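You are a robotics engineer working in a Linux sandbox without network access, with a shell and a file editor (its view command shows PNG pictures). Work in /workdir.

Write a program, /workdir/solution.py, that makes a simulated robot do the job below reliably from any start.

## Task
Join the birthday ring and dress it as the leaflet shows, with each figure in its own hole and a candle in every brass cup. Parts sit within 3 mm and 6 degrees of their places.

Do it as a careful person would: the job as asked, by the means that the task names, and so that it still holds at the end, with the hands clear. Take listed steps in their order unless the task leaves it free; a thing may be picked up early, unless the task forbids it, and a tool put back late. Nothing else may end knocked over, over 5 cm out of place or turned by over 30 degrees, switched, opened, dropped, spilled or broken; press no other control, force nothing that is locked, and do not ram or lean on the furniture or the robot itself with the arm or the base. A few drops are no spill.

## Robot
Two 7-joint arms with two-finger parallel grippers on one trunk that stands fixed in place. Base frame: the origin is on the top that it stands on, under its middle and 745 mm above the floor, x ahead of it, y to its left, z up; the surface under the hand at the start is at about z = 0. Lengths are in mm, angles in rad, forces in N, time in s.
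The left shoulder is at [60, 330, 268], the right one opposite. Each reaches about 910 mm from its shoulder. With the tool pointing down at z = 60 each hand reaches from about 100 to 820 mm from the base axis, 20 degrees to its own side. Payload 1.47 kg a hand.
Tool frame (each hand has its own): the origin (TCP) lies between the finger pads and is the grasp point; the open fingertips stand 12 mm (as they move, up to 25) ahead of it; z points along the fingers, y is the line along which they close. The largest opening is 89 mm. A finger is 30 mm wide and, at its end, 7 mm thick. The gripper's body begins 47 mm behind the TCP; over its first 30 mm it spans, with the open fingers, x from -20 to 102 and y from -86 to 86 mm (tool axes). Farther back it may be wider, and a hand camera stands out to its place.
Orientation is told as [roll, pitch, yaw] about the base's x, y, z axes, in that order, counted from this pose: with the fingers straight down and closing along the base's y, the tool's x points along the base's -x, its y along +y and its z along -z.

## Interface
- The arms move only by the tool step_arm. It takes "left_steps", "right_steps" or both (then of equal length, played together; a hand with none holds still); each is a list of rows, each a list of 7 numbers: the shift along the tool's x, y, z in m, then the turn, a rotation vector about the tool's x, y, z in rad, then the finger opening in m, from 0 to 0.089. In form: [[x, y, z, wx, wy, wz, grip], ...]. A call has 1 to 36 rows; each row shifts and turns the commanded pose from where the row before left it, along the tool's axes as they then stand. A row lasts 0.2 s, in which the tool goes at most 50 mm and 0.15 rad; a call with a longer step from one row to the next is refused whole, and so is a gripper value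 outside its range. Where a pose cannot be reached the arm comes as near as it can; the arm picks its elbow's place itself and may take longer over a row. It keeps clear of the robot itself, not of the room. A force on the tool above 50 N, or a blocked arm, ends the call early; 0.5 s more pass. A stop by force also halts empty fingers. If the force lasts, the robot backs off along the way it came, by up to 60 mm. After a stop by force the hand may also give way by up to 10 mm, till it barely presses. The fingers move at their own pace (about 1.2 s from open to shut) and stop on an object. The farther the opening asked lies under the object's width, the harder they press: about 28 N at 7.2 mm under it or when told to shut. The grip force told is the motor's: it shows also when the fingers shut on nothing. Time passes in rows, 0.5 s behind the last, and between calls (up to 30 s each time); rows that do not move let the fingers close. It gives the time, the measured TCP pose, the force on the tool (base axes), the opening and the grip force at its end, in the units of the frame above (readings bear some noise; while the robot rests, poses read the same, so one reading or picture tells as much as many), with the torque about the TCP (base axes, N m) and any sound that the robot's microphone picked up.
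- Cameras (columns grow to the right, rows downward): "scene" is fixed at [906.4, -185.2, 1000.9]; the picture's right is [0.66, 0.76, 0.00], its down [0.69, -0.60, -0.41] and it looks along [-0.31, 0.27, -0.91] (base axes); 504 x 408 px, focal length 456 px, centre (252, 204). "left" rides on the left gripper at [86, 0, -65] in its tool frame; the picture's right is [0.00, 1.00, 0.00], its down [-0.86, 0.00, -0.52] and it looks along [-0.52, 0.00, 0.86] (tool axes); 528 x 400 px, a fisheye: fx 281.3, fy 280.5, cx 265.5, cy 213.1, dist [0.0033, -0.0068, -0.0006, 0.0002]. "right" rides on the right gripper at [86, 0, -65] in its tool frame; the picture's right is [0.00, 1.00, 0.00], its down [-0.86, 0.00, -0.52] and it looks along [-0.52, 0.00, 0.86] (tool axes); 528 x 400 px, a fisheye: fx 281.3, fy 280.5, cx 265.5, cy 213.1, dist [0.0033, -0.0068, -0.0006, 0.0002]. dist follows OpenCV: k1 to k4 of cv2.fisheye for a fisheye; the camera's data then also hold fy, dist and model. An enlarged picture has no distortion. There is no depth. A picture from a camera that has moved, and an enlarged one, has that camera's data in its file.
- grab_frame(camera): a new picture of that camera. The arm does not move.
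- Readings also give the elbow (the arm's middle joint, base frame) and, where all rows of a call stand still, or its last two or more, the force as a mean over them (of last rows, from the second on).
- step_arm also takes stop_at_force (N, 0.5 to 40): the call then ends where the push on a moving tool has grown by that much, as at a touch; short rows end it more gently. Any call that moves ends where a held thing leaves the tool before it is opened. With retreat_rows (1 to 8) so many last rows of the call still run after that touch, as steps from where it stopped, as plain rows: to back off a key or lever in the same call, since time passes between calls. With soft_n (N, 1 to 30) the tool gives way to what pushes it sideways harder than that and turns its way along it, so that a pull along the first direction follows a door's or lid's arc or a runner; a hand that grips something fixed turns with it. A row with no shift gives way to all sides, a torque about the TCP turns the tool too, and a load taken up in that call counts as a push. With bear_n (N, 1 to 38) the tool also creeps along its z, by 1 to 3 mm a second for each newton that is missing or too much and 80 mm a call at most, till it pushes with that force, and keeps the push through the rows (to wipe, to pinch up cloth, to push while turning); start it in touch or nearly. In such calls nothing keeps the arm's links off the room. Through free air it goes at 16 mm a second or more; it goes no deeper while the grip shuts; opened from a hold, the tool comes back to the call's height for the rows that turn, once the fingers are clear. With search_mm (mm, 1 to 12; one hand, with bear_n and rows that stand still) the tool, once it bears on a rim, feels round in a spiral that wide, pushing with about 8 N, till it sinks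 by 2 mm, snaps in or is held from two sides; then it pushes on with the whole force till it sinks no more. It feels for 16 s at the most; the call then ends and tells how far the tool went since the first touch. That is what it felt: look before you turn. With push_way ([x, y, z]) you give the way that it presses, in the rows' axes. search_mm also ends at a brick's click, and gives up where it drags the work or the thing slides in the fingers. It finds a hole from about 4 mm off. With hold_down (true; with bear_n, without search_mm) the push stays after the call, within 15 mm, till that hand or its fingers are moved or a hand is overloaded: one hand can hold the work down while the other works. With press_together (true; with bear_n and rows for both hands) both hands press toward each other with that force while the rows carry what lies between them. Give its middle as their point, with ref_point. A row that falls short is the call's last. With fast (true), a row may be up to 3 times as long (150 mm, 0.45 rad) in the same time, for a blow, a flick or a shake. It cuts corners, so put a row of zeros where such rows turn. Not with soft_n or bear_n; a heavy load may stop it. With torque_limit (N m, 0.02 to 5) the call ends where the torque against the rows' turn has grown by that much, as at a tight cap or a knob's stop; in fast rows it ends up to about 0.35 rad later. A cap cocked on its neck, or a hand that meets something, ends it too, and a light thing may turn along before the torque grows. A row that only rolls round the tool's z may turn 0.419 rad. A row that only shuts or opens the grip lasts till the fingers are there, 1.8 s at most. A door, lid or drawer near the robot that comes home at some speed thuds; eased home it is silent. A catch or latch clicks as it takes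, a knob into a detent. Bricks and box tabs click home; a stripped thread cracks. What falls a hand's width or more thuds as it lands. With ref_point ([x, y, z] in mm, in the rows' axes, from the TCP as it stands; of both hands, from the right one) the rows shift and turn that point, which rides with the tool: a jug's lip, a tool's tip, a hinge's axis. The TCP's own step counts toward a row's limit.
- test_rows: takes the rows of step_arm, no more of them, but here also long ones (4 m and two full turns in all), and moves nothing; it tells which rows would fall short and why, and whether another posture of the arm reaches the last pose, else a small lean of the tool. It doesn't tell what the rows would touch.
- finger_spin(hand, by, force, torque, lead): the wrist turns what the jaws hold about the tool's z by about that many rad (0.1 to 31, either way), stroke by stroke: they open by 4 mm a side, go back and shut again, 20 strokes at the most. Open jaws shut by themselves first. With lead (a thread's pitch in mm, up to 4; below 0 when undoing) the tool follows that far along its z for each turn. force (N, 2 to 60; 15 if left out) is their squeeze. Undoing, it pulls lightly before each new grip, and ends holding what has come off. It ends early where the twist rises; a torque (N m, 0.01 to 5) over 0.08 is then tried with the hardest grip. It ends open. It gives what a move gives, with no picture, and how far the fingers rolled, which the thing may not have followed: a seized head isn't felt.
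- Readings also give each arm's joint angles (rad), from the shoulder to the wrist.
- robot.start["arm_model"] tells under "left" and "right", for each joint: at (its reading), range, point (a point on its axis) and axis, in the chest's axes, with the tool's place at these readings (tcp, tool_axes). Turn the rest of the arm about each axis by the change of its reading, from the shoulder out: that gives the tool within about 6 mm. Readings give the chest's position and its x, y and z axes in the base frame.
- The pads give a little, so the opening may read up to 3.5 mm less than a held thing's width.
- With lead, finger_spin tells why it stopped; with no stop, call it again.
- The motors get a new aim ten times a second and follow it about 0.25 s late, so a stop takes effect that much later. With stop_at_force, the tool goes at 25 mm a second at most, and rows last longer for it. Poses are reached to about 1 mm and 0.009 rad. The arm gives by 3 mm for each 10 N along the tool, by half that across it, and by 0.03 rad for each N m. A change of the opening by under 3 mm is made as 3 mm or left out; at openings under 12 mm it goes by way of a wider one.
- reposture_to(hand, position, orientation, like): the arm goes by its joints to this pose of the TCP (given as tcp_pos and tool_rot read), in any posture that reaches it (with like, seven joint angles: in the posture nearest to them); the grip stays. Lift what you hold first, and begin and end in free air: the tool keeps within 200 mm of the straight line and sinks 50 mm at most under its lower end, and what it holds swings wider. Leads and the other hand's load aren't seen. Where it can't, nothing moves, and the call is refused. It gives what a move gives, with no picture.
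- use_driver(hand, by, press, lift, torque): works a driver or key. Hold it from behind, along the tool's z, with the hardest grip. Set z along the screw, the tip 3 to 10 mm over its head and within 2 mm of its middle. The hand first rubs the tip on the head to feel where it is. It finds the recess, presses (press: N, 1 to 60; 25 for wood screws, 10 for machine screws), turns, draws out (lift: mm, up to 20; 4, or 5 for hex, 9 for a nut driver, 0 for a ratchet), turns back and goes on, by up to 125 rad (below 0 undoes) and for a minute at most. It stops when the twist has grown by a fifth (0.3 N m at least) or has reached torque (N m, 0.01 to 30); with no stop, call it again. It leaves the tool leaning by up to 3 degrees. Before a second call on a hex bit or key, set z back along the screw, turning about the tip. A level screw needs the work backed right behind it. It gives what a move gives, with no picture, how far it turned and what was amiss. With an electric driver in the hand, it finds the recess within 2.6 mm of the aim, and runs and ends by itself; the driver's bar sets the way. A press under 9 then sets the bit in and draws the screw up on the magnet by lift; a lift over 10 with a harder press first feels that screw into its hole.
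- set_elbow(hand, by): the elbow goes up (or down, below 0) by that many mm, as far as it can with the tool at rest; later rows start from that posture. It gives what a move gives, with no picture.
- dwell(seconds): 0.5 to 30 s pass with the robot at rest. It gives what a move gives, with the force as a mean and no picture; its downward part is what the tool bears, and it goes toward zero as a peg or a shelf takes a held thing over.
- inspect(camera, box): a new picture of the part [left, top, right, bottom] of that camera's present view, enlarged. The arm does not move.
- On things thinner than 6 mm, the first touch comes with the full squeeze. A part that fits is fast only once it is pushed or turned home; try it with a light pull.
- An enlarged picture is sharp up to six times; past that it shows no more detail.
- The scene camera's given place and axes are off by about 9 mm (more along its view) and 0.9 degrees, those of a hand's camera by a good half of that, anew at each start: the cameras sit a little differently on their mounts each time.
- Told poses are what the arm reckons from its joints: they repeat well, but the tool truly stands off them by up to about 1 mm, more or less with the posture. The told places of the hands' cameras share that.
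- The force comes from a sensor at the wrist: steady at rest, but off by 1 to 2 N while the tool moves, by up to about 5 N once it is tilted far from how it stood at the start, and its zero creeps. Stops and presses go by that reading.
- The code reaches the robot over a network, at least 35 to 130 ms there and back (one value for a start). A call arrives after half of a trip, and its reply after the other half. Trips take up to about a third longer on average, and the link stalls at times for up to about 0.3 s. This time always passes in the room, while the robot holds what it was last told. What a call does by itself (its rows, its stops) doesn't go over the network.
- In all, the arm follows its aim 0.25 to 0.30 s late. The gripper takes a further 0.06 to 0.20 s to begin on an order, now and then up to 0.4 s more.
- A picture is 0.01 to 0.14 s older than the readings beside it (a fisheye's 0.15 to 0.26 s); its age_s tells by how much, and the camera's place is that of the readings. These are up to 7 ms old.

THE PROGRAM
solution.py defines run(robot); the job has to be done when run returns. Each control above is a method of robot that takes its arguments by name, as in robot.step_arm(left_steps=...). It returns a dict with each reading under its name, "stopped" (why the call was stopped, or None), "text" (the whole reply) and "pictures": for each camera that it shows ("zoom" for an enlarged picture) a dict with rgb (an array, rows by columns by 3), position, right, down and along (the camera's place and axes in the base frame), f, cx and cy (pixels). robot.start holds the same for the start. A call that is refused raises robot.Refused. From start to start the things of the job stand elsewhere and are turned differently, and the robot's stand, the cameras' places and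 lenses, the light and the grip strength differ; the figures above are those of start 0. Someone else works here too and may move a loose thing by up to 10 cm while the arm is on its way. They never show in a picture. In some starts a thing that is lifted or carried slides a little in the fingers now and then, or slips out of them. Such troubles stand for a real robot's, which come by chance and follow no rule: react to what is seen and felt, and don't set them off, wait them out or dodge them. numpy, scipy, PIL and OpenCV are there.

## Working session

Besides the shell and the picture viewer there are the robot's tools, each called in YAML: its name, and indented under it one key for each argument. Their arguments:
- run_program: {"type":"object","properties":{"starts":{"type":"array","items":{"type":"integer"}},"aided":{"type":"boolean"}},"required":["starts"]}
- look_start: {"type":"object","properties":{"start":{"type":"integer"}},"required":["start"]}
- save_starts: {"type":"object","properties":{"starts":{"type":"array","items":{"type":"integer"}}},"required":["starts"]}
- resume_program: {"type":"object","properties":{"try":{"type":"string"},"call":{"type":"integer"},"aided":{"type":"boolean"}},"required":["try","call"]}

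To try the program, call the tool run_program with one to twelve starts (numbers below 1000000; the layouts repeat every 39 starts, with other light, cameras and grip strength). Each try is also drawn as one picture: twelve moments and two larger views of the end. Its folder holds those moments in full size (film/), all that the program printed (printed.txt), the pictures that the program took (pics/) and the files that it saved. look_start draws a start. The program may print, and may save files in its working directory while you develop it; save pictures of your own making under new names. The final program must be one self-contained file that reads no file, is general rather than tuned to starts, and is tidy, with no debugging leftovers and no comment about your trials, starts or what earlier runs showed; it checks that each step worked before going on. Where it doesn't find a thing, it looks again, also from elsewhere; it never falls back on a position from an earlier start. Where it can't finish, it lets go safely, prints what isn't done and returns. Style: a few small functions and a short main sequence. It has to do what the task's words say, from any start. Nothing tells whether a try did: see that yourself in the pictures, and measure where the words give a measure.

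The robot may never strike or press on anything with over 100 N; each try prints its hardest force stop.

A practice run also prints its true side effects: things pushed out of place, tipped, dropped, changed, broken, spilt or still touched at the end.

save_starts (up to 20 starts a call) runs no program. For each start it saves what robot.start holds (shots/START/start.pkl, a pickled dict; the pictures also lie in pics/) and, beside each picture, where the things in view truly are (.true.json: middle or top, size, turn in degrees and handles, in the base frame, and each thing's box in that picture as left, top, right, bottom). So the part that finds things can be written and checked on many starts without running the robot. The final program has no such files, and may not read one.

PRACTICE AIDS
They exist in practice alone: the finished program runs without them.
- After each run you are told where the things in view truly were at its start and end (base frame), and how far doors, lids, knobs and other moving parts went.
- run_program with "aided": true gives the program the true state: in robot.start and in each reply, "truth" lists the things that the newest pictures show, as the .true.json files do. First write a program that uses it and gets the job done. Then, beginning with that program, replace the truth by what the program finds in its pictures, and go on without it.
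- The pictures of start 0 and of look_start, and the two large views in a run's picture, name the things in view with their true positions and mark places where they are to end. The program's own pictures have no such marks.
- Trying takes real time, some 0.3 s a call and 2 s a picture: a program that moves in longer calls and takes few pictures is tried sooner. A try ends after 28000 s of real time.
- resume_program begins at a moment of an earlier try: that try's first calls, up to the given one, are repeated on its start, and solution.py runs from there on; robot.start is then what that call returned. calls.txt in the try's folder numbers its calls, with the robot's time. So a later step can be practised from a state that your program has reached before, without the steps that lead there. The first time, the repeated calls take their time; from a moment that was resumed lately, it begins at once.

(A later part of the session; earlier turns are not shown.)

```bash
cd /workdir && awk '$2>1330 && $2<1800 {printf "%s:%s:%s  ", $1,$2,substr($4,1,5)}' runs/045_start467/calls.txt; echo; ls runs/045_start467/pics | grep png | tr '\n' ' ' | cut -c1-6000 | tail -c 2500
```

```text
546:1331.4:step_  547:1332.2:step_  548:1332.4:inspe  549:1336.8:repos  550:1339.2:repos  551:1342.0:step_  552:1342.9:step_  553:1343.0:inspe  554:1348.8:step_  555:1349.6:step_  556:1349.7:inspe  557:1358.2:step_  558:1364.6:step_  559:1365.4:step_  560:1365.5:inspe  561:1370.5:repos  562:1373.3:step_  563:1374.1:step_  564:1374.2:inspe  565:1375.3:step_  566:1377.7:step_  567:1379.1:step_  568:1380.4:step_  569:1387.8:step_  570:1388.7:step_  571:1388.8:inspe  572:1389.7:step_  573:1389.8:inspe  574:1391.2:step_  575:1395.2:step_  576:1396.4:step_  577:1397.7:step_  578:1398.8:step_  579:1401.0:repos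  580:1405.0:step_  581:1405.8:step_  582:1405.9:inspe  583:1410.9:step_  584:1411.7:step_  585:1411.8:inspe  586:1415.7:step_  587:1416.6:step_  588:1416.7:inspe  589:1421.2:repos  590:1423.5:repos  591:1426.9:step_  592:1427.7:step_  593:1427.8:inspe  594:1433.4:step_  595:1434.3:step_  596:1434.4:inspe  597:1442.7:step_  598:1449.3:step_  599:1450.1:step_  600:1450.2:inspe  601:1459.9:repos  602:1461.8:repos  603:1466.2:step_  604:1467.1:step_  605:1467.2:inspe  606:1468.3:step_  607:1470.5:step_  608:1471.7:step_  609:1473.0:step_  610:1477.5:step_  611:1479.7:step_  612:1481.9:step_  613:1482.9:step_  614:1484.8:step_  615:1485.6:step_  616:1487.7:repos  617:1489.8:repos  618:1493.3:step_  619:1493.5:grab_  620:1495.2:repos  621:1498.6:step_  622:1498.7:grab_  623:1514.0:step_  624:1514.1:grab_  625:1519.8:step_  626:1519.9:grab_  627:1528.2:step_  628:1534.4:step_  629:1534.5:grab_  630:1537.8:step_  631:1537.9:grab_  632:1544.5:step_  633:1544.6:grab_  634:1549.7:step_  635:1549.8:grab_  636:1552.2:repos  637:1554.2:repos  638:1557.8:step_  639:1557.9:grab_  640:1563.6:step_  641:1563.7:grab_  642:1572.0:step_  643:1577.7:step_  644:1577.8:grab_  645:1581.3:step_  646:1581.4:grab_  647:1589.2:step_  648:1589.2:grab_  649:1594.7:step_  650:1594.8:grab_  651:1601.5:repos  652:1603.5:repos  653:1607.5:step_  654:1608.3:step_  655:1608.4:inspe  656:1615.0:step_  657:1615.8:step_  658:1615.9:inspe  659:1624.2:step_  660:1625.0:step_  661:1625.1:inspe  662:1628.6:repos  663:1630.2:repos  664:1633.0:step_  665:1633.8:step_  666:1634.0:inspe  667:1642.2:step_  668:1643.0:step_  669:1643.1:inspe  670:1651.3:step_  671:1658.0:step_  672:1658.8:step_  673:1658.9:inspe  674:1669.0:repos  675:1672.6:step_  676:1673.4:step_  677:1673.5:inspe  678:1674.6:step_  679:1676.8:step_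  680:1678.2:step_  681:1679.5:step_  682:1688.4:step_  683:1693.0:step_  684:1693.9:step_  685:1694.0:inspe  686:1695.3:step_  687:1698.2:step_  688:1699.2:step_  689:1700.5:step_  690:1701.9:step_  691:1703.8:repos  692:1706.4:repos  693:1709.9:step_  694:1710.7:step_  695:1710.8:inspe  696:1716.6:step_  697:1717.4:step_  698:1717.5:inspe  699:1725.8:step_  700:1730.8:step_  701:1731.7:step_  702:1731.8:inspe  703:1737.1:repos  704:1741.1:step_  705:1742.0:step_  706:1742.1:inspe  707:1743.2:step_  708:1746.6:step_  709:1748.0:step_  710:1749.2:step_  711:1757.1:step_  712:1757.9:step_  713:1758.0:inspe  714:1759.0:step_  715:1759.1:inspe  716:1760.5:step_  717:1764.0:step_  718:1766.2:step_  719:1767.9:step_  720:1769.1:step_  721:1771.7:step_  722:1772.5:step_  723:1772.6:inspe  724:1778.3:step_  725:1779.2:step_  726:1779.3:inspe  727:1787.7:step_  728:1793.9:step_  729:1794.7:step_  730:1794.8:inspe  731:1799.2:repos  
g 125_zoom.png 129_zoom.png 132_zoom.png 135_zoom.png 140_zoom.png 143_zoom.png 147_zoom.png 151_zoom.png 159_zoom.png 168_zoom.png 172_zoom.png 176_zoom.png 183_zoom.png 192_zoom.png 194_zoom.png 201_zoom.png 204_zoom.png 208_zoom.png 211_zoom.png 215_zoom.png 220_zoom.png 225_zoom.png 232_zoom.png 235_zoom.png 242_zoom.png 245_zoom.png 248_zoom.png 252_zoom.png 255_zoom.png 259_zoom.png 264_zoom.png 272_zoom.png 274_zoom.png 281_zoom.png 284_zoom.png 289_zoom.png 292_zoom.png 295_zoom.png 298_zoom.png 305_zoom.png 309_left.png 312_right.png 314_right.png 316_right.png 320_right.png 322_right.png 324_right.png 326_right.png 330_left.png 332_left.png 336_left.png 338_left.png 340_left.png 342_left.png 346_zoom.png 349_zoom.png 353_zoom.png 356_zoom.png 359_zoom.png 362_zoom.png 367_zoom.png 375_zoom.png 377_zoom.png 386_zoom.png 389_zoom.png 392_zoom.png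 395_zoom.png 399_zoom.png 402_zoom.png 406_zoom.png 413_zoom.png 415_zoom.png 424_zoom.png 428_zoom.png 431_zoom.png 436_zoom.png 439_zoom.png 443_zoom.png 447_zoom.png 455_zoom.png 457_zoom.png 466_zoom.png 469_zoom.png 472_zoom.png 477_zoom.png 481_zoom.png 485_zoom.png 490_zoom.png 497_zoom.png 499_zoom.png 510_zoom.png 513_zoom.png 516_zoom.png 521_zoom.png 524_zoom.png 528_zoom.png 534_zoom.png 541_zoom.png 543_zoom.png 552_zoom.png 555_zoom.png 558_zoom.png 563_zoom.png 567_zoom.png 571_zoom.png 575_zoom.png 582_zoom.png 584_zoom.png 593_zoom.png 597_zoom.png 600_zoom.png 605_zoom.png 608_zoom.png 612_zoom.png 616_zoom.png 623_zoom.png 625_zoom.png 635_zoom.png 638_zoom.png 641_zoom.png 646_zoom.png 649_zoom.png 653_zoom.png 658_zoom.png 673_left.png 676_right.png 678_right.png 680_right.png 683_right.png 685_right.png 687_right.png 690_right.png 694_left.png 696_left.png 699_left.png 701_left.png 703_left.png 705_left.png 710_zoom.png 713_zoom.png 716_zoom.png 722_zoom.png 725_zoom.png 729_zoom.png 733_zoom.png 741_zoom.png 751_zoom.png 754_zoom.png 759_zoom.png 763_zoom.png 770_zoom.png 772_zoom.png 780_zoom.png 783_zoom.png 787_zoom.png 792_zoom.png 795_zoom.png 800_zoom.png 805_zoom.png 812_zoom.png 814_zoom.png 821_zoom.png 824_zoom.png 827_zoom.png 830_zoom.png 833_zoom.png 836_zoom.png 840_zoom.png 848_zoom.png 850_zoom.png 859_zoom.png 862_zoom.png 865_zoom.png 870_zoom.png 873_zoom.png 877_zoom.png 882_zoom.png 889_zoom.png 891_zoom.png 901_zoom.png 904_zoom.png 908_zoom.png 912_zoom.png 915_zoom.png 919_zoom.png 924_zoom.png 931_zoom.png 933_zoom.png 942_zoom.png 945_zoom.png 950_zoom.png 
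```

```bash
cd /workdir && cat > solution.py <<'E'
def run(robot):
    print(robot.start["text"])
E
grep -n "def " tmp/final_043.py | sed -n 60,140p
```

```text
579:    def camera(self):
583:    def shades(self):
588:    def pixels(self, points):
591:    def faces(self, thing):
594:    def shows(self, point):
598:    def scale(self, point):
602:    def pieces(self, shape, pose):
610:    def __init__(self, view, thing, others):
625:    def backing(self, poses):
635:    def outline(self, pose, spacing):
656:    def edges(self, pose, reach):
677:def fit(sights, pose, frame, leeway, reaches=(4, 3, 2, 1.3, .8), mount_leeway=()):
686:    def misses(change, matches):
710:def plausible(shape, poses):
716:def climb(sights, poses, leeway):
718:    def backing(poses):
738:def centred(shape, poses):
743:def quality(sights, pose, support):
753:def refine(sights, pose):
769:def search_near(sights, spot, spread):
790:def surest(finds):
794:def search(sights, board, leaflet):
796:    def printed(points):
817:def search_flat(sights, poses):
828:def viewpoint(arm, target, distance, earlier, heights):
845:def snap(arm, target=None, radius=None):
860:    def __init__(self, robot):
869:    def known(self, *without):
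873:    def loose(self, *without):
876:    def joined(self):
879:    def unfilled(self):
882:    def centre(self):
885:    def goal(self, place):
899:    def fills(self, part, pose, place):
907:    def heights(self, *without):
910:    def sights(self, views, thing, *without):
913:    def rest(self, *arms):
917:    def go(self, arm, goal, height=0):
922:    def look(self, target, distance, count, radius=None, arms=None):
933:    def calibrate(self):
935:        def fit_seat(pose, seat):
957:    def find_large_things(self):
981:    def survey(self):
994:    def find(self, part, views):
1000:    def locate(self, part):
1018:    def ring_sights(self, views, *without):
1025:    def shift_ring(self, green_pose):
1031:    def follow_ring(self, views):
1040:    def check_ring(self):
1056:    def berths(self, part, rest, near):
1081:def grips(shape):
1095:def pinches(part):
1110:def likenesses(shape, pose):
1119:def awkwardness(tools):
1125:def crowding(tools, width, heights, least):
1135:def carry_cost(arm, takes, take_costs, puts, put_costs, heights):
1143:def best_plan(table, part, holds, goals, limit=np.inf):
1168:def take(table, part, plan):
1195:def see_load(arm):
1220:def best_tool(table, arm, goals, strain=.1):
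1230:def line_up(table, arm, place):
1243:def let_go(arm):
1250:def press_home(arm, tool):
1267:def feel_slide(arm, rim):
1275:def draw_round(table, arm, place):
1285:def insert(table, arm, place):
1302:def set_down(table, arm, berths):
1314:def move_aside(table, part, limit):
1330:def in_the_way(table, part):
1332:    def covers(other):
1341:def advance(table, place):
1369:def free_hands(table):
1381:def put_away(table, arm):
1397:def take_stock(table):
1407:def run(robot):
```

resume_program:
  try: "045_start467"
  call: 610

```text
start 467: the program ran to its end; ended at 1478 s after 0 calls; force stops 0; side effects: br gnome is still touched; birthday ring leaflet is still touched; picture: runs/046_start467/film.png
truly, at the start (base frame, mm): yellow ring quarter middle [604.0, -308.0, 19.0], turned -112.0 degrees; red ring quarter middle [634.0, -108.0, 18.0], turned -109.0 degrees; blue ring quarter middle [386.0, -267.0, 19.0], turned 14.0 degrees; brass candle cup middle [488.0, 52.0, 23.0], turned 153.0 degrees; brass candle cup middle [550.0, 198.0, 25.0], turned 90.0 degrees; brass candle cup middle [414.0, 302.0, 23.0], turned -104.0 degrees; brass candle cup middle [524.0, 254.0, 24.0], turned 154.0 degrees; birthday candle middle [370.0, 144.0, 49.0], turned 90.0 degrees; birthday candle middle [370.0, 198.0, 49.0], turned 90.0 degrees; birthday candle middle [370.0, 252.0, 49.0], turned 90.0 degrees; birthday candle middle [370.0, 306.0, 49.0], turned 90.0 degrees; turned toadstool figure middle [460.0, 252.0, 40.0], turned 90.0 degrees; turned fir figure middle [614.0, 256.0, 44.0], turned -135.0 degrees; turned acorn figure middle [545.0, 361.0, 39.0], turned 126.0 degrees; turned gnome figure middle [473.0, 430.0, 12.0], turned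 88.0 degrees; green ring quarter middle [375.0, 0.0, 19.0], turned 90.0 degrees
truly, at the end (base frame, mm): yellow ring quarter middle [446.0, -71.0, 19.0], turned 180.0 degrees; red ring quarter middle [516.0, -1.0, 19.0], turned -90.0 degrees; blue ring quarter middle [447.0, 70.0, 19.0], turned -1.0 degrees; brass candle cup middle [374.0, 30.0, 31.0], turned 173.0 degrees; brass candle cup middle [415.0, -73.0, 31.0], turned 38.0 degrees; brass candle cup middle [477.0, 72.0, 31.0], turned -113.0 degrees; brass candle cup middle [518.0, -31.0, 31.0], turned 131.0 degrees; birthday candle middle [370.0, 144.0, 49.0], turned 90.0 degrees; birthday candle middle [370.0, 198.0, 49.0], turned 90.0 degrees; birthday candle middle [370.0, 252.0, 49.0], turned 90.0 degrees; birthday candle middle [370.0, 306.0, 49.0], turned 90.0 degrees; turned toadstool figure middle [373.0, -30.0, 46.0], turned 70.0 degrees; turned fir figure middle [476.0, -74.0, 52.0], turned 171.0 degrees; turned acorn figure middle [519.0, 30.0, 47.0], turned 82.0 degrees; turned gnome figure middle [557.0, 437.0, 62.0], turned -51.0 degrees; birthday ring kit board middle [475.0, 0.0, 12.0], turned 90.0 degrees
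time: 1477.5
left_tcp_pos: [568.2, 422.8, 64.2]
left_tool_rot: [-0.208, 0.813, -1.082]
left_force: [1.2, -2.5, -0.4]
left_ft_torque: [0.3, 0.11, -0.11]
left_finger_gap: 25.2
left_gripper_force: 27.7
left_joint angles: [0.71, 1.187, -1.04, 1.37, 0.271, 1.529, 1.881]
left_elbow: [303.0, 181.3, 352.9]
right_tcp_pos: [533.0, -505.6, 340.5]
right_tool_rot: [0.017, 0.021, 3.133]
right_force: [0.3, -0.6, -1.0]
right_ft_torque: [0.07, 0.04, 0.0]
right_finger_gap: 55.9
right_gripper_force: 0.1
right_joint angles: [0.522, 0.108, -0.93, 1.646, 0.08, 1.405, -0.407]
right_elbow: [135.1, -334.9, 555.9]
left joints allow a turn about the tool's z of: [5.411, -1.571]
the left upper arm leant on something, up to 53 N
chest position: [-0.0, -0.1, 268.0]
chest axes: [[1.0, 0.0, 0.0002], [0.0, 1.0, 0.0002], [-0.0002, -0.0002, 1.0]]
hardest press of base, trunk or arm so far: 51 N
stops so far: 1
stopped in row 17 (left hand): the arm was blocked (upper arm on something outside); the commanded pose is now the measured one
```

```bash
cd /workdir && ./build.sh; cmp solution.py tmp/final_043.py && echo restored; cat build.sh; ls src; sed -n 1,394p solution.py
```

```text
restored
#!/bin/bash
cd /workdir; cat src/[a-z]_*.py $1 > solution.py
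a_model.py
b_hand.py
c_see.py
d_find.py
e_table.py
f_work.py
"""Join the birthday ring and dress it as its leaflet shows.

The hand cameras fit models of the parts to their pictures; a height map made
from those fits keeps the hands clear. Lengths are in mm, poses are 4 x 4
matrices in the base frame, and most helpers also take stacks of poses.
"""
from collections import namedtuple
from contextlib import suppress
from functools import cached_property, lru_cache
from itertools import pairwise, product

import cv2
import numpy as np
from numpy.linalg import inv, norm
from scipy.spatial import ConvexHull
from scipy.spatial.transform import Rotation

rng = np.random.default_rng(0)
UP = np.array([0., 0, 1])


class Setback(Exception):
    """A step did not go as it should have."""


# ---------------------------------------------------------------- geometry

def twist(vector):
    """The pose for a shift (first three numbers) and a rotation vector."""
    vector = np.asarray(vector, float)
    pose = np.zeros(vector.shape[:-1] + (4, 4))
    turns = Rotation.from_rotvec(vector[..., 3:].reshape(-1, 3)).as_matrix()
    pose[..., :3, :3] = turns.reshape(vector.shape[:-1] + (3, 3))
    pose[..., :3, 3] = vector[..., :3]
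    pose[..., 3, 3] = 1
    return pose


def untwist(pose):
    turns = Rotation.from_matrix(pose[..., :3, :3].reshape(-1, 3, 3)).as_rotvec()
    return np.concatenate([pose[..., :3, 3], turns.reshape(pose.shape[:-2] + (3,))], -1)


def shift(x=0, y=0, z=0):
    return twist(np.stack(np.broadcast_arrays(x, y, z, 0, 0, 0), -1))


def turn(x=0, y=0, z=0):
    """A turn about one axis, in degrees."""
    return twist(np.radians(np.stack(np.broadcast_arrays(0, 0, 0, x, y, z), -1)))


def apply(pose, points):
    return points @ pose[..., :3, :3].swapaxes(-1, -2) + pose[..., None, :3, 3]


def unit(vector):
    return vector / (norm(vector, axis=-1, keepdims=True) + 1e-9)


def swing(old, new):
    """The twist that turns one direction into another by the shortest way."""
    axis = np.cross(old, new)
    angle = np.arctan2(norm(axis, axis=-1), (old * new).sum(-1))
    return np.concatenate([0 * axis, unit(axis) * angle[..., None]], -1)


def tilt(pose):
    """Degrees between the pose's z axis and the vertical."""
    return np.degrees(np.arccos(np.clip(pose[..., 2, 2], -1, 1)))


def heading(pose):
    """Degrees by which the pose is turned about z."""
    return np.degrees(np.arctan2(-pose[..., 0, 1], pose[..., 1, 1]))


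def grid(*axes):
    return np.array(list(product(*axes)), float)


def circle(radius, z, count=32):
    angle = np.arange(count) * 2 * np.pi / count
    return np.c_[radius * np.cos(angle), radius * np.sin(angle), np.full(count, z)]


# ------------------------------------------------------------------ the kit

class Shape:
    """A body made of convex pieces, each a paint and its corner points.

    rims are the edges of its holes. Each of its holds is a frame, whose y axis
    is the line along which the fingers close, the width there and how much it is disliked.
    """

    def __init__(self, pieces, rims=(), holds=(), is_round=False):
        self.pieces, self.rims, self.holds, self.is_round = pieces, rims, holds, is_round
        self.corners = np.vstack([corners for _, corners in pieces])
        self.breaks = np.cumsum([len(corners) for _, corners in pieces])[:-1]
        self.middle = (self.corners.min(0) + self.corners.max(0)) / 2
        self.radius = norm(self.corners - self.middle, axis=1).max()
        painted = [piece for piece in pieces if piece[0] not in ("wood", "stem")]
        self.paints = {paint for paint, _ in painted}
        self.cloud = scatter([corners for _, corners in painted], 160 if self.radius < 100 else 2400)

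    def moved(self, pose):
        return Shape([(paint, apply(pose, corners)) for paint, corners in self.pieces],
                     [apply(pose, rim) for rim in self.rims])

    @cached_property
    def rests(self):
        """The poses in which it stays put on a level surface, the upright one first."""
        tipped = turn(y=np.arange(-1, 170 if self.is_round else 2)) @ shift(*-self.middle)
        heights = -apply(tipped, self.corners)[..., 2].min(1)
        return [shift(z=heights[i]) @ tipped[i] for i in range(1, len(tipped) - 1)
                if heights[i] == heights[max(i - 12, 0):i + 13].min()]


def scatter(pieces, count):
    """Points spread evenly over convex pieces, just under their surface."""
    hulls = [ConvexHull(corners) for corners in pieces]
    faces = np.vstack([hull.points[hull.simplices] - .7 * hull.equations[:, None, :3] for hull in hulls])
    areas = norm(np.cross(faces[:, 1] - faces[:, 0], faces[:, 2] - faces[:, 0]), axis=1)
    chosen = np.searchsorted(areas.cumsum(), (np.arange(count) + .5) * areas.sum() / count)
    return np.einsum("nk,nkd->nd", rng.dirichlet([1] * 3, count), faces[chosen])


def turned(holds, *sections, rims=()):
    """A round part from (height, width, dislike) holds and (paint, height, radius, height, radius, ...) sections."""
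    pieces = [(paint, np.vstack([circle(r, z) for z, r in np.reshape(profile, (-1, 2))]))
              for paint, *profile in sections]
    return Shape(pieces, rims, [(shift(z=z), *hold) for z, *hold in holds], is_round=True)


def quarter(paint):
    """A ring quarter; its origin is under the middle of its arc, x points outward."""
    def spot(radius, angle, along=0):
        return apply(turn(z=angle), np.array([[radius, along, 0.]]))[0, :2] - [RING_RADIUS, 0]

    def prism(outline, chamfer=1.2):
        return np.array([[*corner, z] for corner in outline for z in (chamfer, 20 - chamfer)])

    angles = np.linspace(-33, 45, 14)
    pieces = [np.vstack([prism([spot(r, t) for r in (58, 100) for t in (a, (a + b) / 2, b)]),
                         prism([spot(r, t) for r in (59.2, 98.8) for t in (a, min(b, 44))], 0)])
              for a, b in zip(angles, angles[1:])]
    inner, outer = spot(69.1, -45, 12.3), spot(88.9, -45, 12.3)
    pieces += [prism([spot(73, 45), spot(85, 45), spot(88.4, 45, 12), spot(69.6, 45, 12)]),
               prism([spot(58, -45), spot(72.8, -45), inner, spot(58, -33)]),
               prism([spot(85.2, -45), outer] + [spot(100, t) for t in (-45, -41, -37, -33)]),
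               prism([spot(58, -33), inner, outer, spot(100, -33)])]
    rims = [apply(around(angle), circle(8.25, 18.8, 24)) for angle in (-22.5, 22.5)]
    holds = [(around(angle) @ shift(-1, 0, 12) @ turn(z=side), 44, abs(angle) / 40 + hides_socket)
             for angle in (0, -12, 12) for side, hides_socket in ((90, 0), (-90, 1))]
    return Shape([(paint, corners) for corners in pieces], rims, holds)


def around(angle, slack=0):
    """From a quarter's origin, so many degrees on round the ring; slack in the joints widens the ring."""
    return shift(-RING_RADIUS - slack) @ turn(z=angle) @ shift(RING_RADIUS + slack)


RING_RADIUS, SLACK, SITE = 79, .3, 110
BOARD_TOP, RACK_TOP, TALLEST = 9, 23, 88
LEAFLET_LEAN = turn(y=-27)
PEG = (0, 7, 1, 8, 12, 8)
SHAPES = {
    "board": Shape([("grey", grid((-155, 155), (-370, 370), (0, BOARD_TOP)))]
                   + [("wood", grid((x - half, x + half), (129, 321), (BOARD_TOP, RACK_TOP)))
                      for x, half in ((-105, 14), (-15, 16), (75, 16))]),
    "leaflet": Shape([("paper", apply(LEAFLET_LEAN, grid((-2, 0), (y, y + 70), (low, high))))
                      for y in range(-210, 210, 70)
                      for low, high in pairwise(np.linspace(0, 297 ** .6, 12) ** (1 / .6))]),
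    **{paint: quarter(paint) for paint in ("green", "yellow", "red", "blue")},
    "toadstool": turned([(43, 37, 0)], ("wood", *PEG), ("stem", 12, 11.2, 15, 11, 38, 8.6),
                        ("red", 38, 18.4, 43.5, 18.8, 48.5, 16.8, 53.6, 12.7, 56.6, 5.8, 58, 1)),
    "fir": turned([(17, 33.3, 0), (36.3, 27.4, .7), (52.5, 19.4, 2)],
                  ("wood", *PEG), ("green", 12, 16.6, 20.8, 16.7, 35, 9),
                  ("green", 34.6, 13.7, 38, 13.7, 51.5, 6.5), ("green", 51.2, 9.7, 53.8, 9.7, 70, 1)),
    "gnome": turned([(22, 25, 0), (49, 22.4, 2)], ("wood", *PEG), ("blue", 12, 12.6, 25.8, 12.6, 39, 7.3),
                    ("wood", 39, 7.4, 42.3, 10, 49, 10), ("blue", 49, 11.2, 72, .8)),
    "acorn": turned([(40, 30, 0)], ("wood", *PEG), ("brown", 12, 10, 18, 13.3, 37, 14.1),
                    ("brown", 36.3, 15.2, 43.1, 15.2, 49, 11, 51.5, 2), ("brown", 51, 2.2, 59, 1.9)),
    "cup": turned([(22, 19.5, 0), (14, 29.5, 2)], ("brass", *PEG), ("brass", 12, 12.7, 14.3, 14.9),
                  ("brass", 14.5, 9.5, 28.5, 9.8), rims=[circle(7.7, 28.5, 24)]),
    "candle": turned([(56, 12, 0)], ("wax", 0, 6.2, 70.5, 6.25, 79, 1)),
}
QUARTERS = ("green", "yellow", "red", "blue")
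FIGURES = ("toadstool", "fir", "acorn", "gnome")

# The leaflet's steps in their order: what goes where, counted from which quarter, and how deep.
Place = namedtuple("Place", "kind quarter offset depth")
PLACES = ([Place(kind, quarter, around(90, SLACK), 20) for quarter, kind in pairwise(QUARTERS)]
          + [Place("cup", quarter, around(-22.5) @ shift(z=8), 12) for quarter in QUARTERS]
          + [Place(kind, quarter, around(22.5) @ shift(z=8), 12) for quarter, kind in zip(QUARTERS, FIGURES)]
          + [Place("candle", quarter, around(-22.5) @ shift(z=22), 14.5) for quarter in QUARTERS])


class Thing:
    """A thing on the table. It has no pose while it is missing or in a hand."""

    def __init__(self, kind, shape=None):
        self.kind, self.shape = kind, shape or SHAPES[kind]
        self.pose = self.place = self.taken_at = self.held_at = None
        self.detours = 0

    def __str__(self):
        return f"{self.kind} quarter" if self.kind in QUARTERS else self.kind

    @property
    def middle(self):
        return apply(self.pose, self.shape.middle[None])[0]

    @property
    def points(self):
        return apply(self.pose, self.shape.corners)


# ------------------------------------------------------- the hand and the arm

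DOWN = turn(y=180)
CAMERA = shift(86.3, 0, -64.8) @ turn(y=-31.13) @ turn(z=90)
OPEN = 89
HOME = np.array([.5, .1, -.9, 1.65, .07, 1.4, -.4])
Way = namedtuple("Way", "cost pose joints")


def fingertip(gap):
    """How far the fingertips stand ahead of the TCP at this opening."""
    return 25 - (gap / 2 - 7) ** 2 / 108


def finger_boxes(gap):
    """Pads, backs and links of both fingers, as x, y and z ranges in the tool frame."""
    sizes = [(16, 7, 0, 40), (8, 14, 8, 46), (14, 20, 38, 56), (9, 35, 50, 68), (9, 48, 60, 90)]
    tip = fingertip(gap)
    return [((-half, half), sorted((side * gap / 2, side * (gap / 2 + thick))), (tip - back, tip - front))
            for half, thick, front, back in sizes for side in (-1, 1)]


BODY_BOXES = [((-25, 25), (-52, 52), (-85, -47)), ((-38, 38), (-52, 52), (-150, -85)),
              ((-38, 38), (-38, 38), (-290, -150)), ((-56, -33), (-17, 17), (-122, -82)),
              ((73, 103), (-14, 14), (-86, -55)), ((37, 90), (-10, 10), (-130, -75))]


@lru_cache(None)
def hand_points(gap, margin):
    """Points on the hand's surface, grown by a margin (by half of it at the fingertips)."""
    points = []
    for box, extra in [(box, 0) for box in finger_boxes(gap)] + [(box, 3) for box in BODY_BOXES]:
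        low, high = np.transpose(box) + [[-margin - extra], [margin + extra]]
        high[2] = min(high[2], fingertip(gap) + margin / 2)
        step = 6 if high[2] > 0 else 18 if high[2] < -120 else 11
        block = grid(*[np.linspace(a, b, int((b - a) / step) + 2) for a, b in zip(low, high)])
        points.append(block[((block == low) | (block == high)).any(1)])
    return np.vstack(points)


class Heights:
    """The height of whatever stands on the table, in cells of 1 mm."""
    CORNER = np.array([-100, -800])

    def __init__(self, things, floor=0):
        self.top = np.full((1600, 1100), floor, np.float32)
        pieces = [apply(thing.pose, corners) for thing in things for _, corners in thing.shape.pieces]
        for corners in sorted(pieces, key=lambda corners: corners[:, 2].max()):
            outline = cv2.convexHull(np.rint(corners[:, :2] - self.CORNER).astype(np.int32))
            cv2.fillConvexPoly(self.top, outline, max(corners[:, 2].max(), floor))
        self.top = cv2.dilate(self.top, np.ones((3, 3), np.uint8))

    def cells(self, points):
        cell = np.rint(points[..., :2] - self.CORNER).astype(int)
        return cell[..., 1].clip(0, 1599), cell[..., 0].clip(0, 1099)

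    def under(self, points):
        return self.top[self.cells(points)]

    def room(self, points):
        """How far the bare board, or the bare table, stretches around each point."""
        bare = (self.top == cv2.erode(self.top, None)) & (self.top < BOARD_TOP + 1)
        return cv2.distanceTransform(np.uint8(bare), cv2.DIST_L2, 3)[self.cells(points)]

    def clearance(self, points, floor=0):
        """The least height of each set of points over what stands under them, or over a raised floor."""
        return (points[..., 2] - np.maximum(self.under(points), floor)).min(-1)


def raised(tool, height):
    """The tool pose drawn up, in the plane between the fingers."""
    up = unit(UP - tool[2, 1] * tool[:3, 1])
    return shift(*up * height / up[2]) @ tool


def sweep(start, goals, long_way, steps):
    """Straight paths to the goals, on which the tool rolls the short or the long way round."""
    share = np.linspace(0, 1, steps + 1)[:, None, None]
    swings = swing(start[:3, 2], goals[:, :3, 2])
    rolls = heading(inv(twist(swings) @ start) @ goals)
    rolls -= long_way * np.copysign(360, rolls)
    paths = twist(share * swings) @ start @ turn(z=share[..., 0] * rolls)
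    paths[..., :3, 3] = start[:3, 3] + share * (goals[:, :3, 3] - start[:3, 3])
    return paths


class Arm:
    """One arm: its readings, its kinematics and its moves."""

    def __init__(self, robot, side):
        self.robot, self.side = robot, side
        self.reading = robot.start
        self.lens = robot.start["pictures"][side]
        self.stand = self.mount = np.eye(4)  # corrections for the arm's place and for its camera's seat
        self.grey = None
        self.grip = OPEN
        self.load = None
        self.leaflet_edge = np.zeros((1, 3))
        model = robot.start["arm_model"][side]
        chest = np.array(robot.start["chest position"])
        self.zero, (self.low, self.high) = np.array(model["at"]), np.add(model["range"], [.06, -.06]).T
        self.low[[0, 3]] = -.2, .45  # keeps the shoulder's housing turned back, and the elbow bent
        self.pivots, self.axes = np.array(model["point"]) + chest, unit(np.array(model["axis"]))
        self.tool = shift(*(model["tcp"] + chest))
        self.tool[:3, :3] = Rotation.from_matrix(np.transpose(model["tool_axes"])).as_matrix()
        self.home = self.chain(HOME[None])[0][0]

    def read(self, name):
        return np.array(self.reading[f"{self.side}_{name}"])

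    @property
    def joints(self):
        return self.read("joint angles")

    @property
    def pose(self):
        turned_by = Rotation.from_euler("xyz", self.read("tool_rot")).as_rotvec()
        return self.stand @ twist([*self.read("tcp_pos"), *turned_by]) @ DOWN

    def chain(self, joints):
        """Tool poses, joint places and joint axes for rows of joint angles."""
        links = twist(np.pad((joints - self.zero)[..., None] * self.axes, ((0, 0), (0, 0), (3, 0))))
        links[..., :3, 3] = self.pivots - np.einsum("njab,jb->nja", links[..., :3, :3], self.pivots)
        for i in range(1, 7):
            links[:, i] = links[:, i - 1] @ links[:, i]
        pivots = np.einsum("njab,jb->nja", links[..., :3, :3], self.pivots) + links[..., :3, 3]
        return links[:, 6] @ self.tool, pivots, np.einsum("njab,jb->nja", links[..., :3, :3], self.axes)

    def follow(self, paths, joints):
        """Foresee how the joints follow the paths: their effort (inf if they can't) and their angles."""
        joints = np.tile(joints, (paths.shape[1], 1))
        effort, angles = np.zeros(len(joints)), []
        for poses in [*paths, paths[-1]]:
            tool, pivots, axes = self.chain(joints)
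            error = np.c_[(poses - tool)[:, :3, 3] / 300, untwist(poses @ inv(tool))[:, 3:]]
            jacobian = np.concatenate([np.cross(axes, tool[:, None, :3, 3] - pivots) / 300, axes], 2)
            square = jacobian.swapaxes(1, 2) @ jacobian + 1e-4 * np.eye(6)
            step = (jacobian @ np.linalg.solve(square, error[..., None]))[..., 0].clip(-.5, .5)
            joints = joints + step
            beyond = (joints < self.low) & (step < 0) | (joints > self.high) & (step > 0)
            stuck = (beyond & (abs(step) > .01)).any(1) | (np.linalg.det(square) < .15)
            housing = pivots[:, 0] + 62 * axes[:, 1] + 55 * unit(pivots[:, 2] - pivots[:, 0])
            stuck |= norm(housing[:, None] - self.leaflet_edge, axis=2).min(1) < 66
            effort += np.where(stuck, np.inf, abs(step).max(1))
            angles.append(joints)
        return np.where(norm(error, axis=1) > .03, np.inf, effort), np.array(angles)

    def links(self, joints):
        """For rows of joint angles, points on the underside of upper arm, forearm and wrist."""
        pivots, share = self.chain(joints)[1], np.linspace(0, 1, 9)[:, None]
        lines = [pivots[:, None, a] * (1 - share) + pivots[:, None, b] * share for a, b in ((1, 3), (3, 5))]
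        underside = np.r_[circle(55, -10, 8), circle(35, -48, 6), [[0, 0, -58]]]
        return (np.concatenate(lines, 1)[:, 2:, None] + underside).reshape(len(pivots), -1, 3)

    def cramped(self, joints, margin, heights, room):
        """For rows of joint angles, whether one is within a margin of its limits or the links lack that much room."""
        near_limit = (joints < self.low + margin) | (joints > self.high - margin)
        return near_limit.any(1) | (heights.clearance(self.links(joints)) < room)

    def ways(self, goals, costs, heights, joints, strain=.1):
        """The ways that lead straight from these joint angles to the goals, the cheapest first.

        Their effort is added to the goals' costs. Only a laden arm puts up with being cramped.
        """
        able = np.flatnonzero(np.isfinite(costs) & self.may_reach(goals))
        if not len(able):
            return []
        goals, costs = goals[np.r_[able, able]], costs[np.r_[able, able]]
        paths = sweep(self.chain(joints[None])[0][0], goals, np.repeat([0, 1], len(able)), 24)
        efforts, angles = self.follow(paths, joints)
        costs += strain * efforts + np.where(self.cramped(angles[-1], .3, heights, 0), 2 if self.load else np.inf, 0)
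        return [Way(costs[i], goals[i], angles[-1, i]) for i in np.argsort(costs) if costs[i] < np.inf]

    def may_reach(self, goals):
        """Whether the goals, and the room for hovering over them, lie in the arm's own part of the room."""
        wrists = apply(goals, np.array([[0, 0, -247.]]))[..., 0, :] - self.pivots[0]
```

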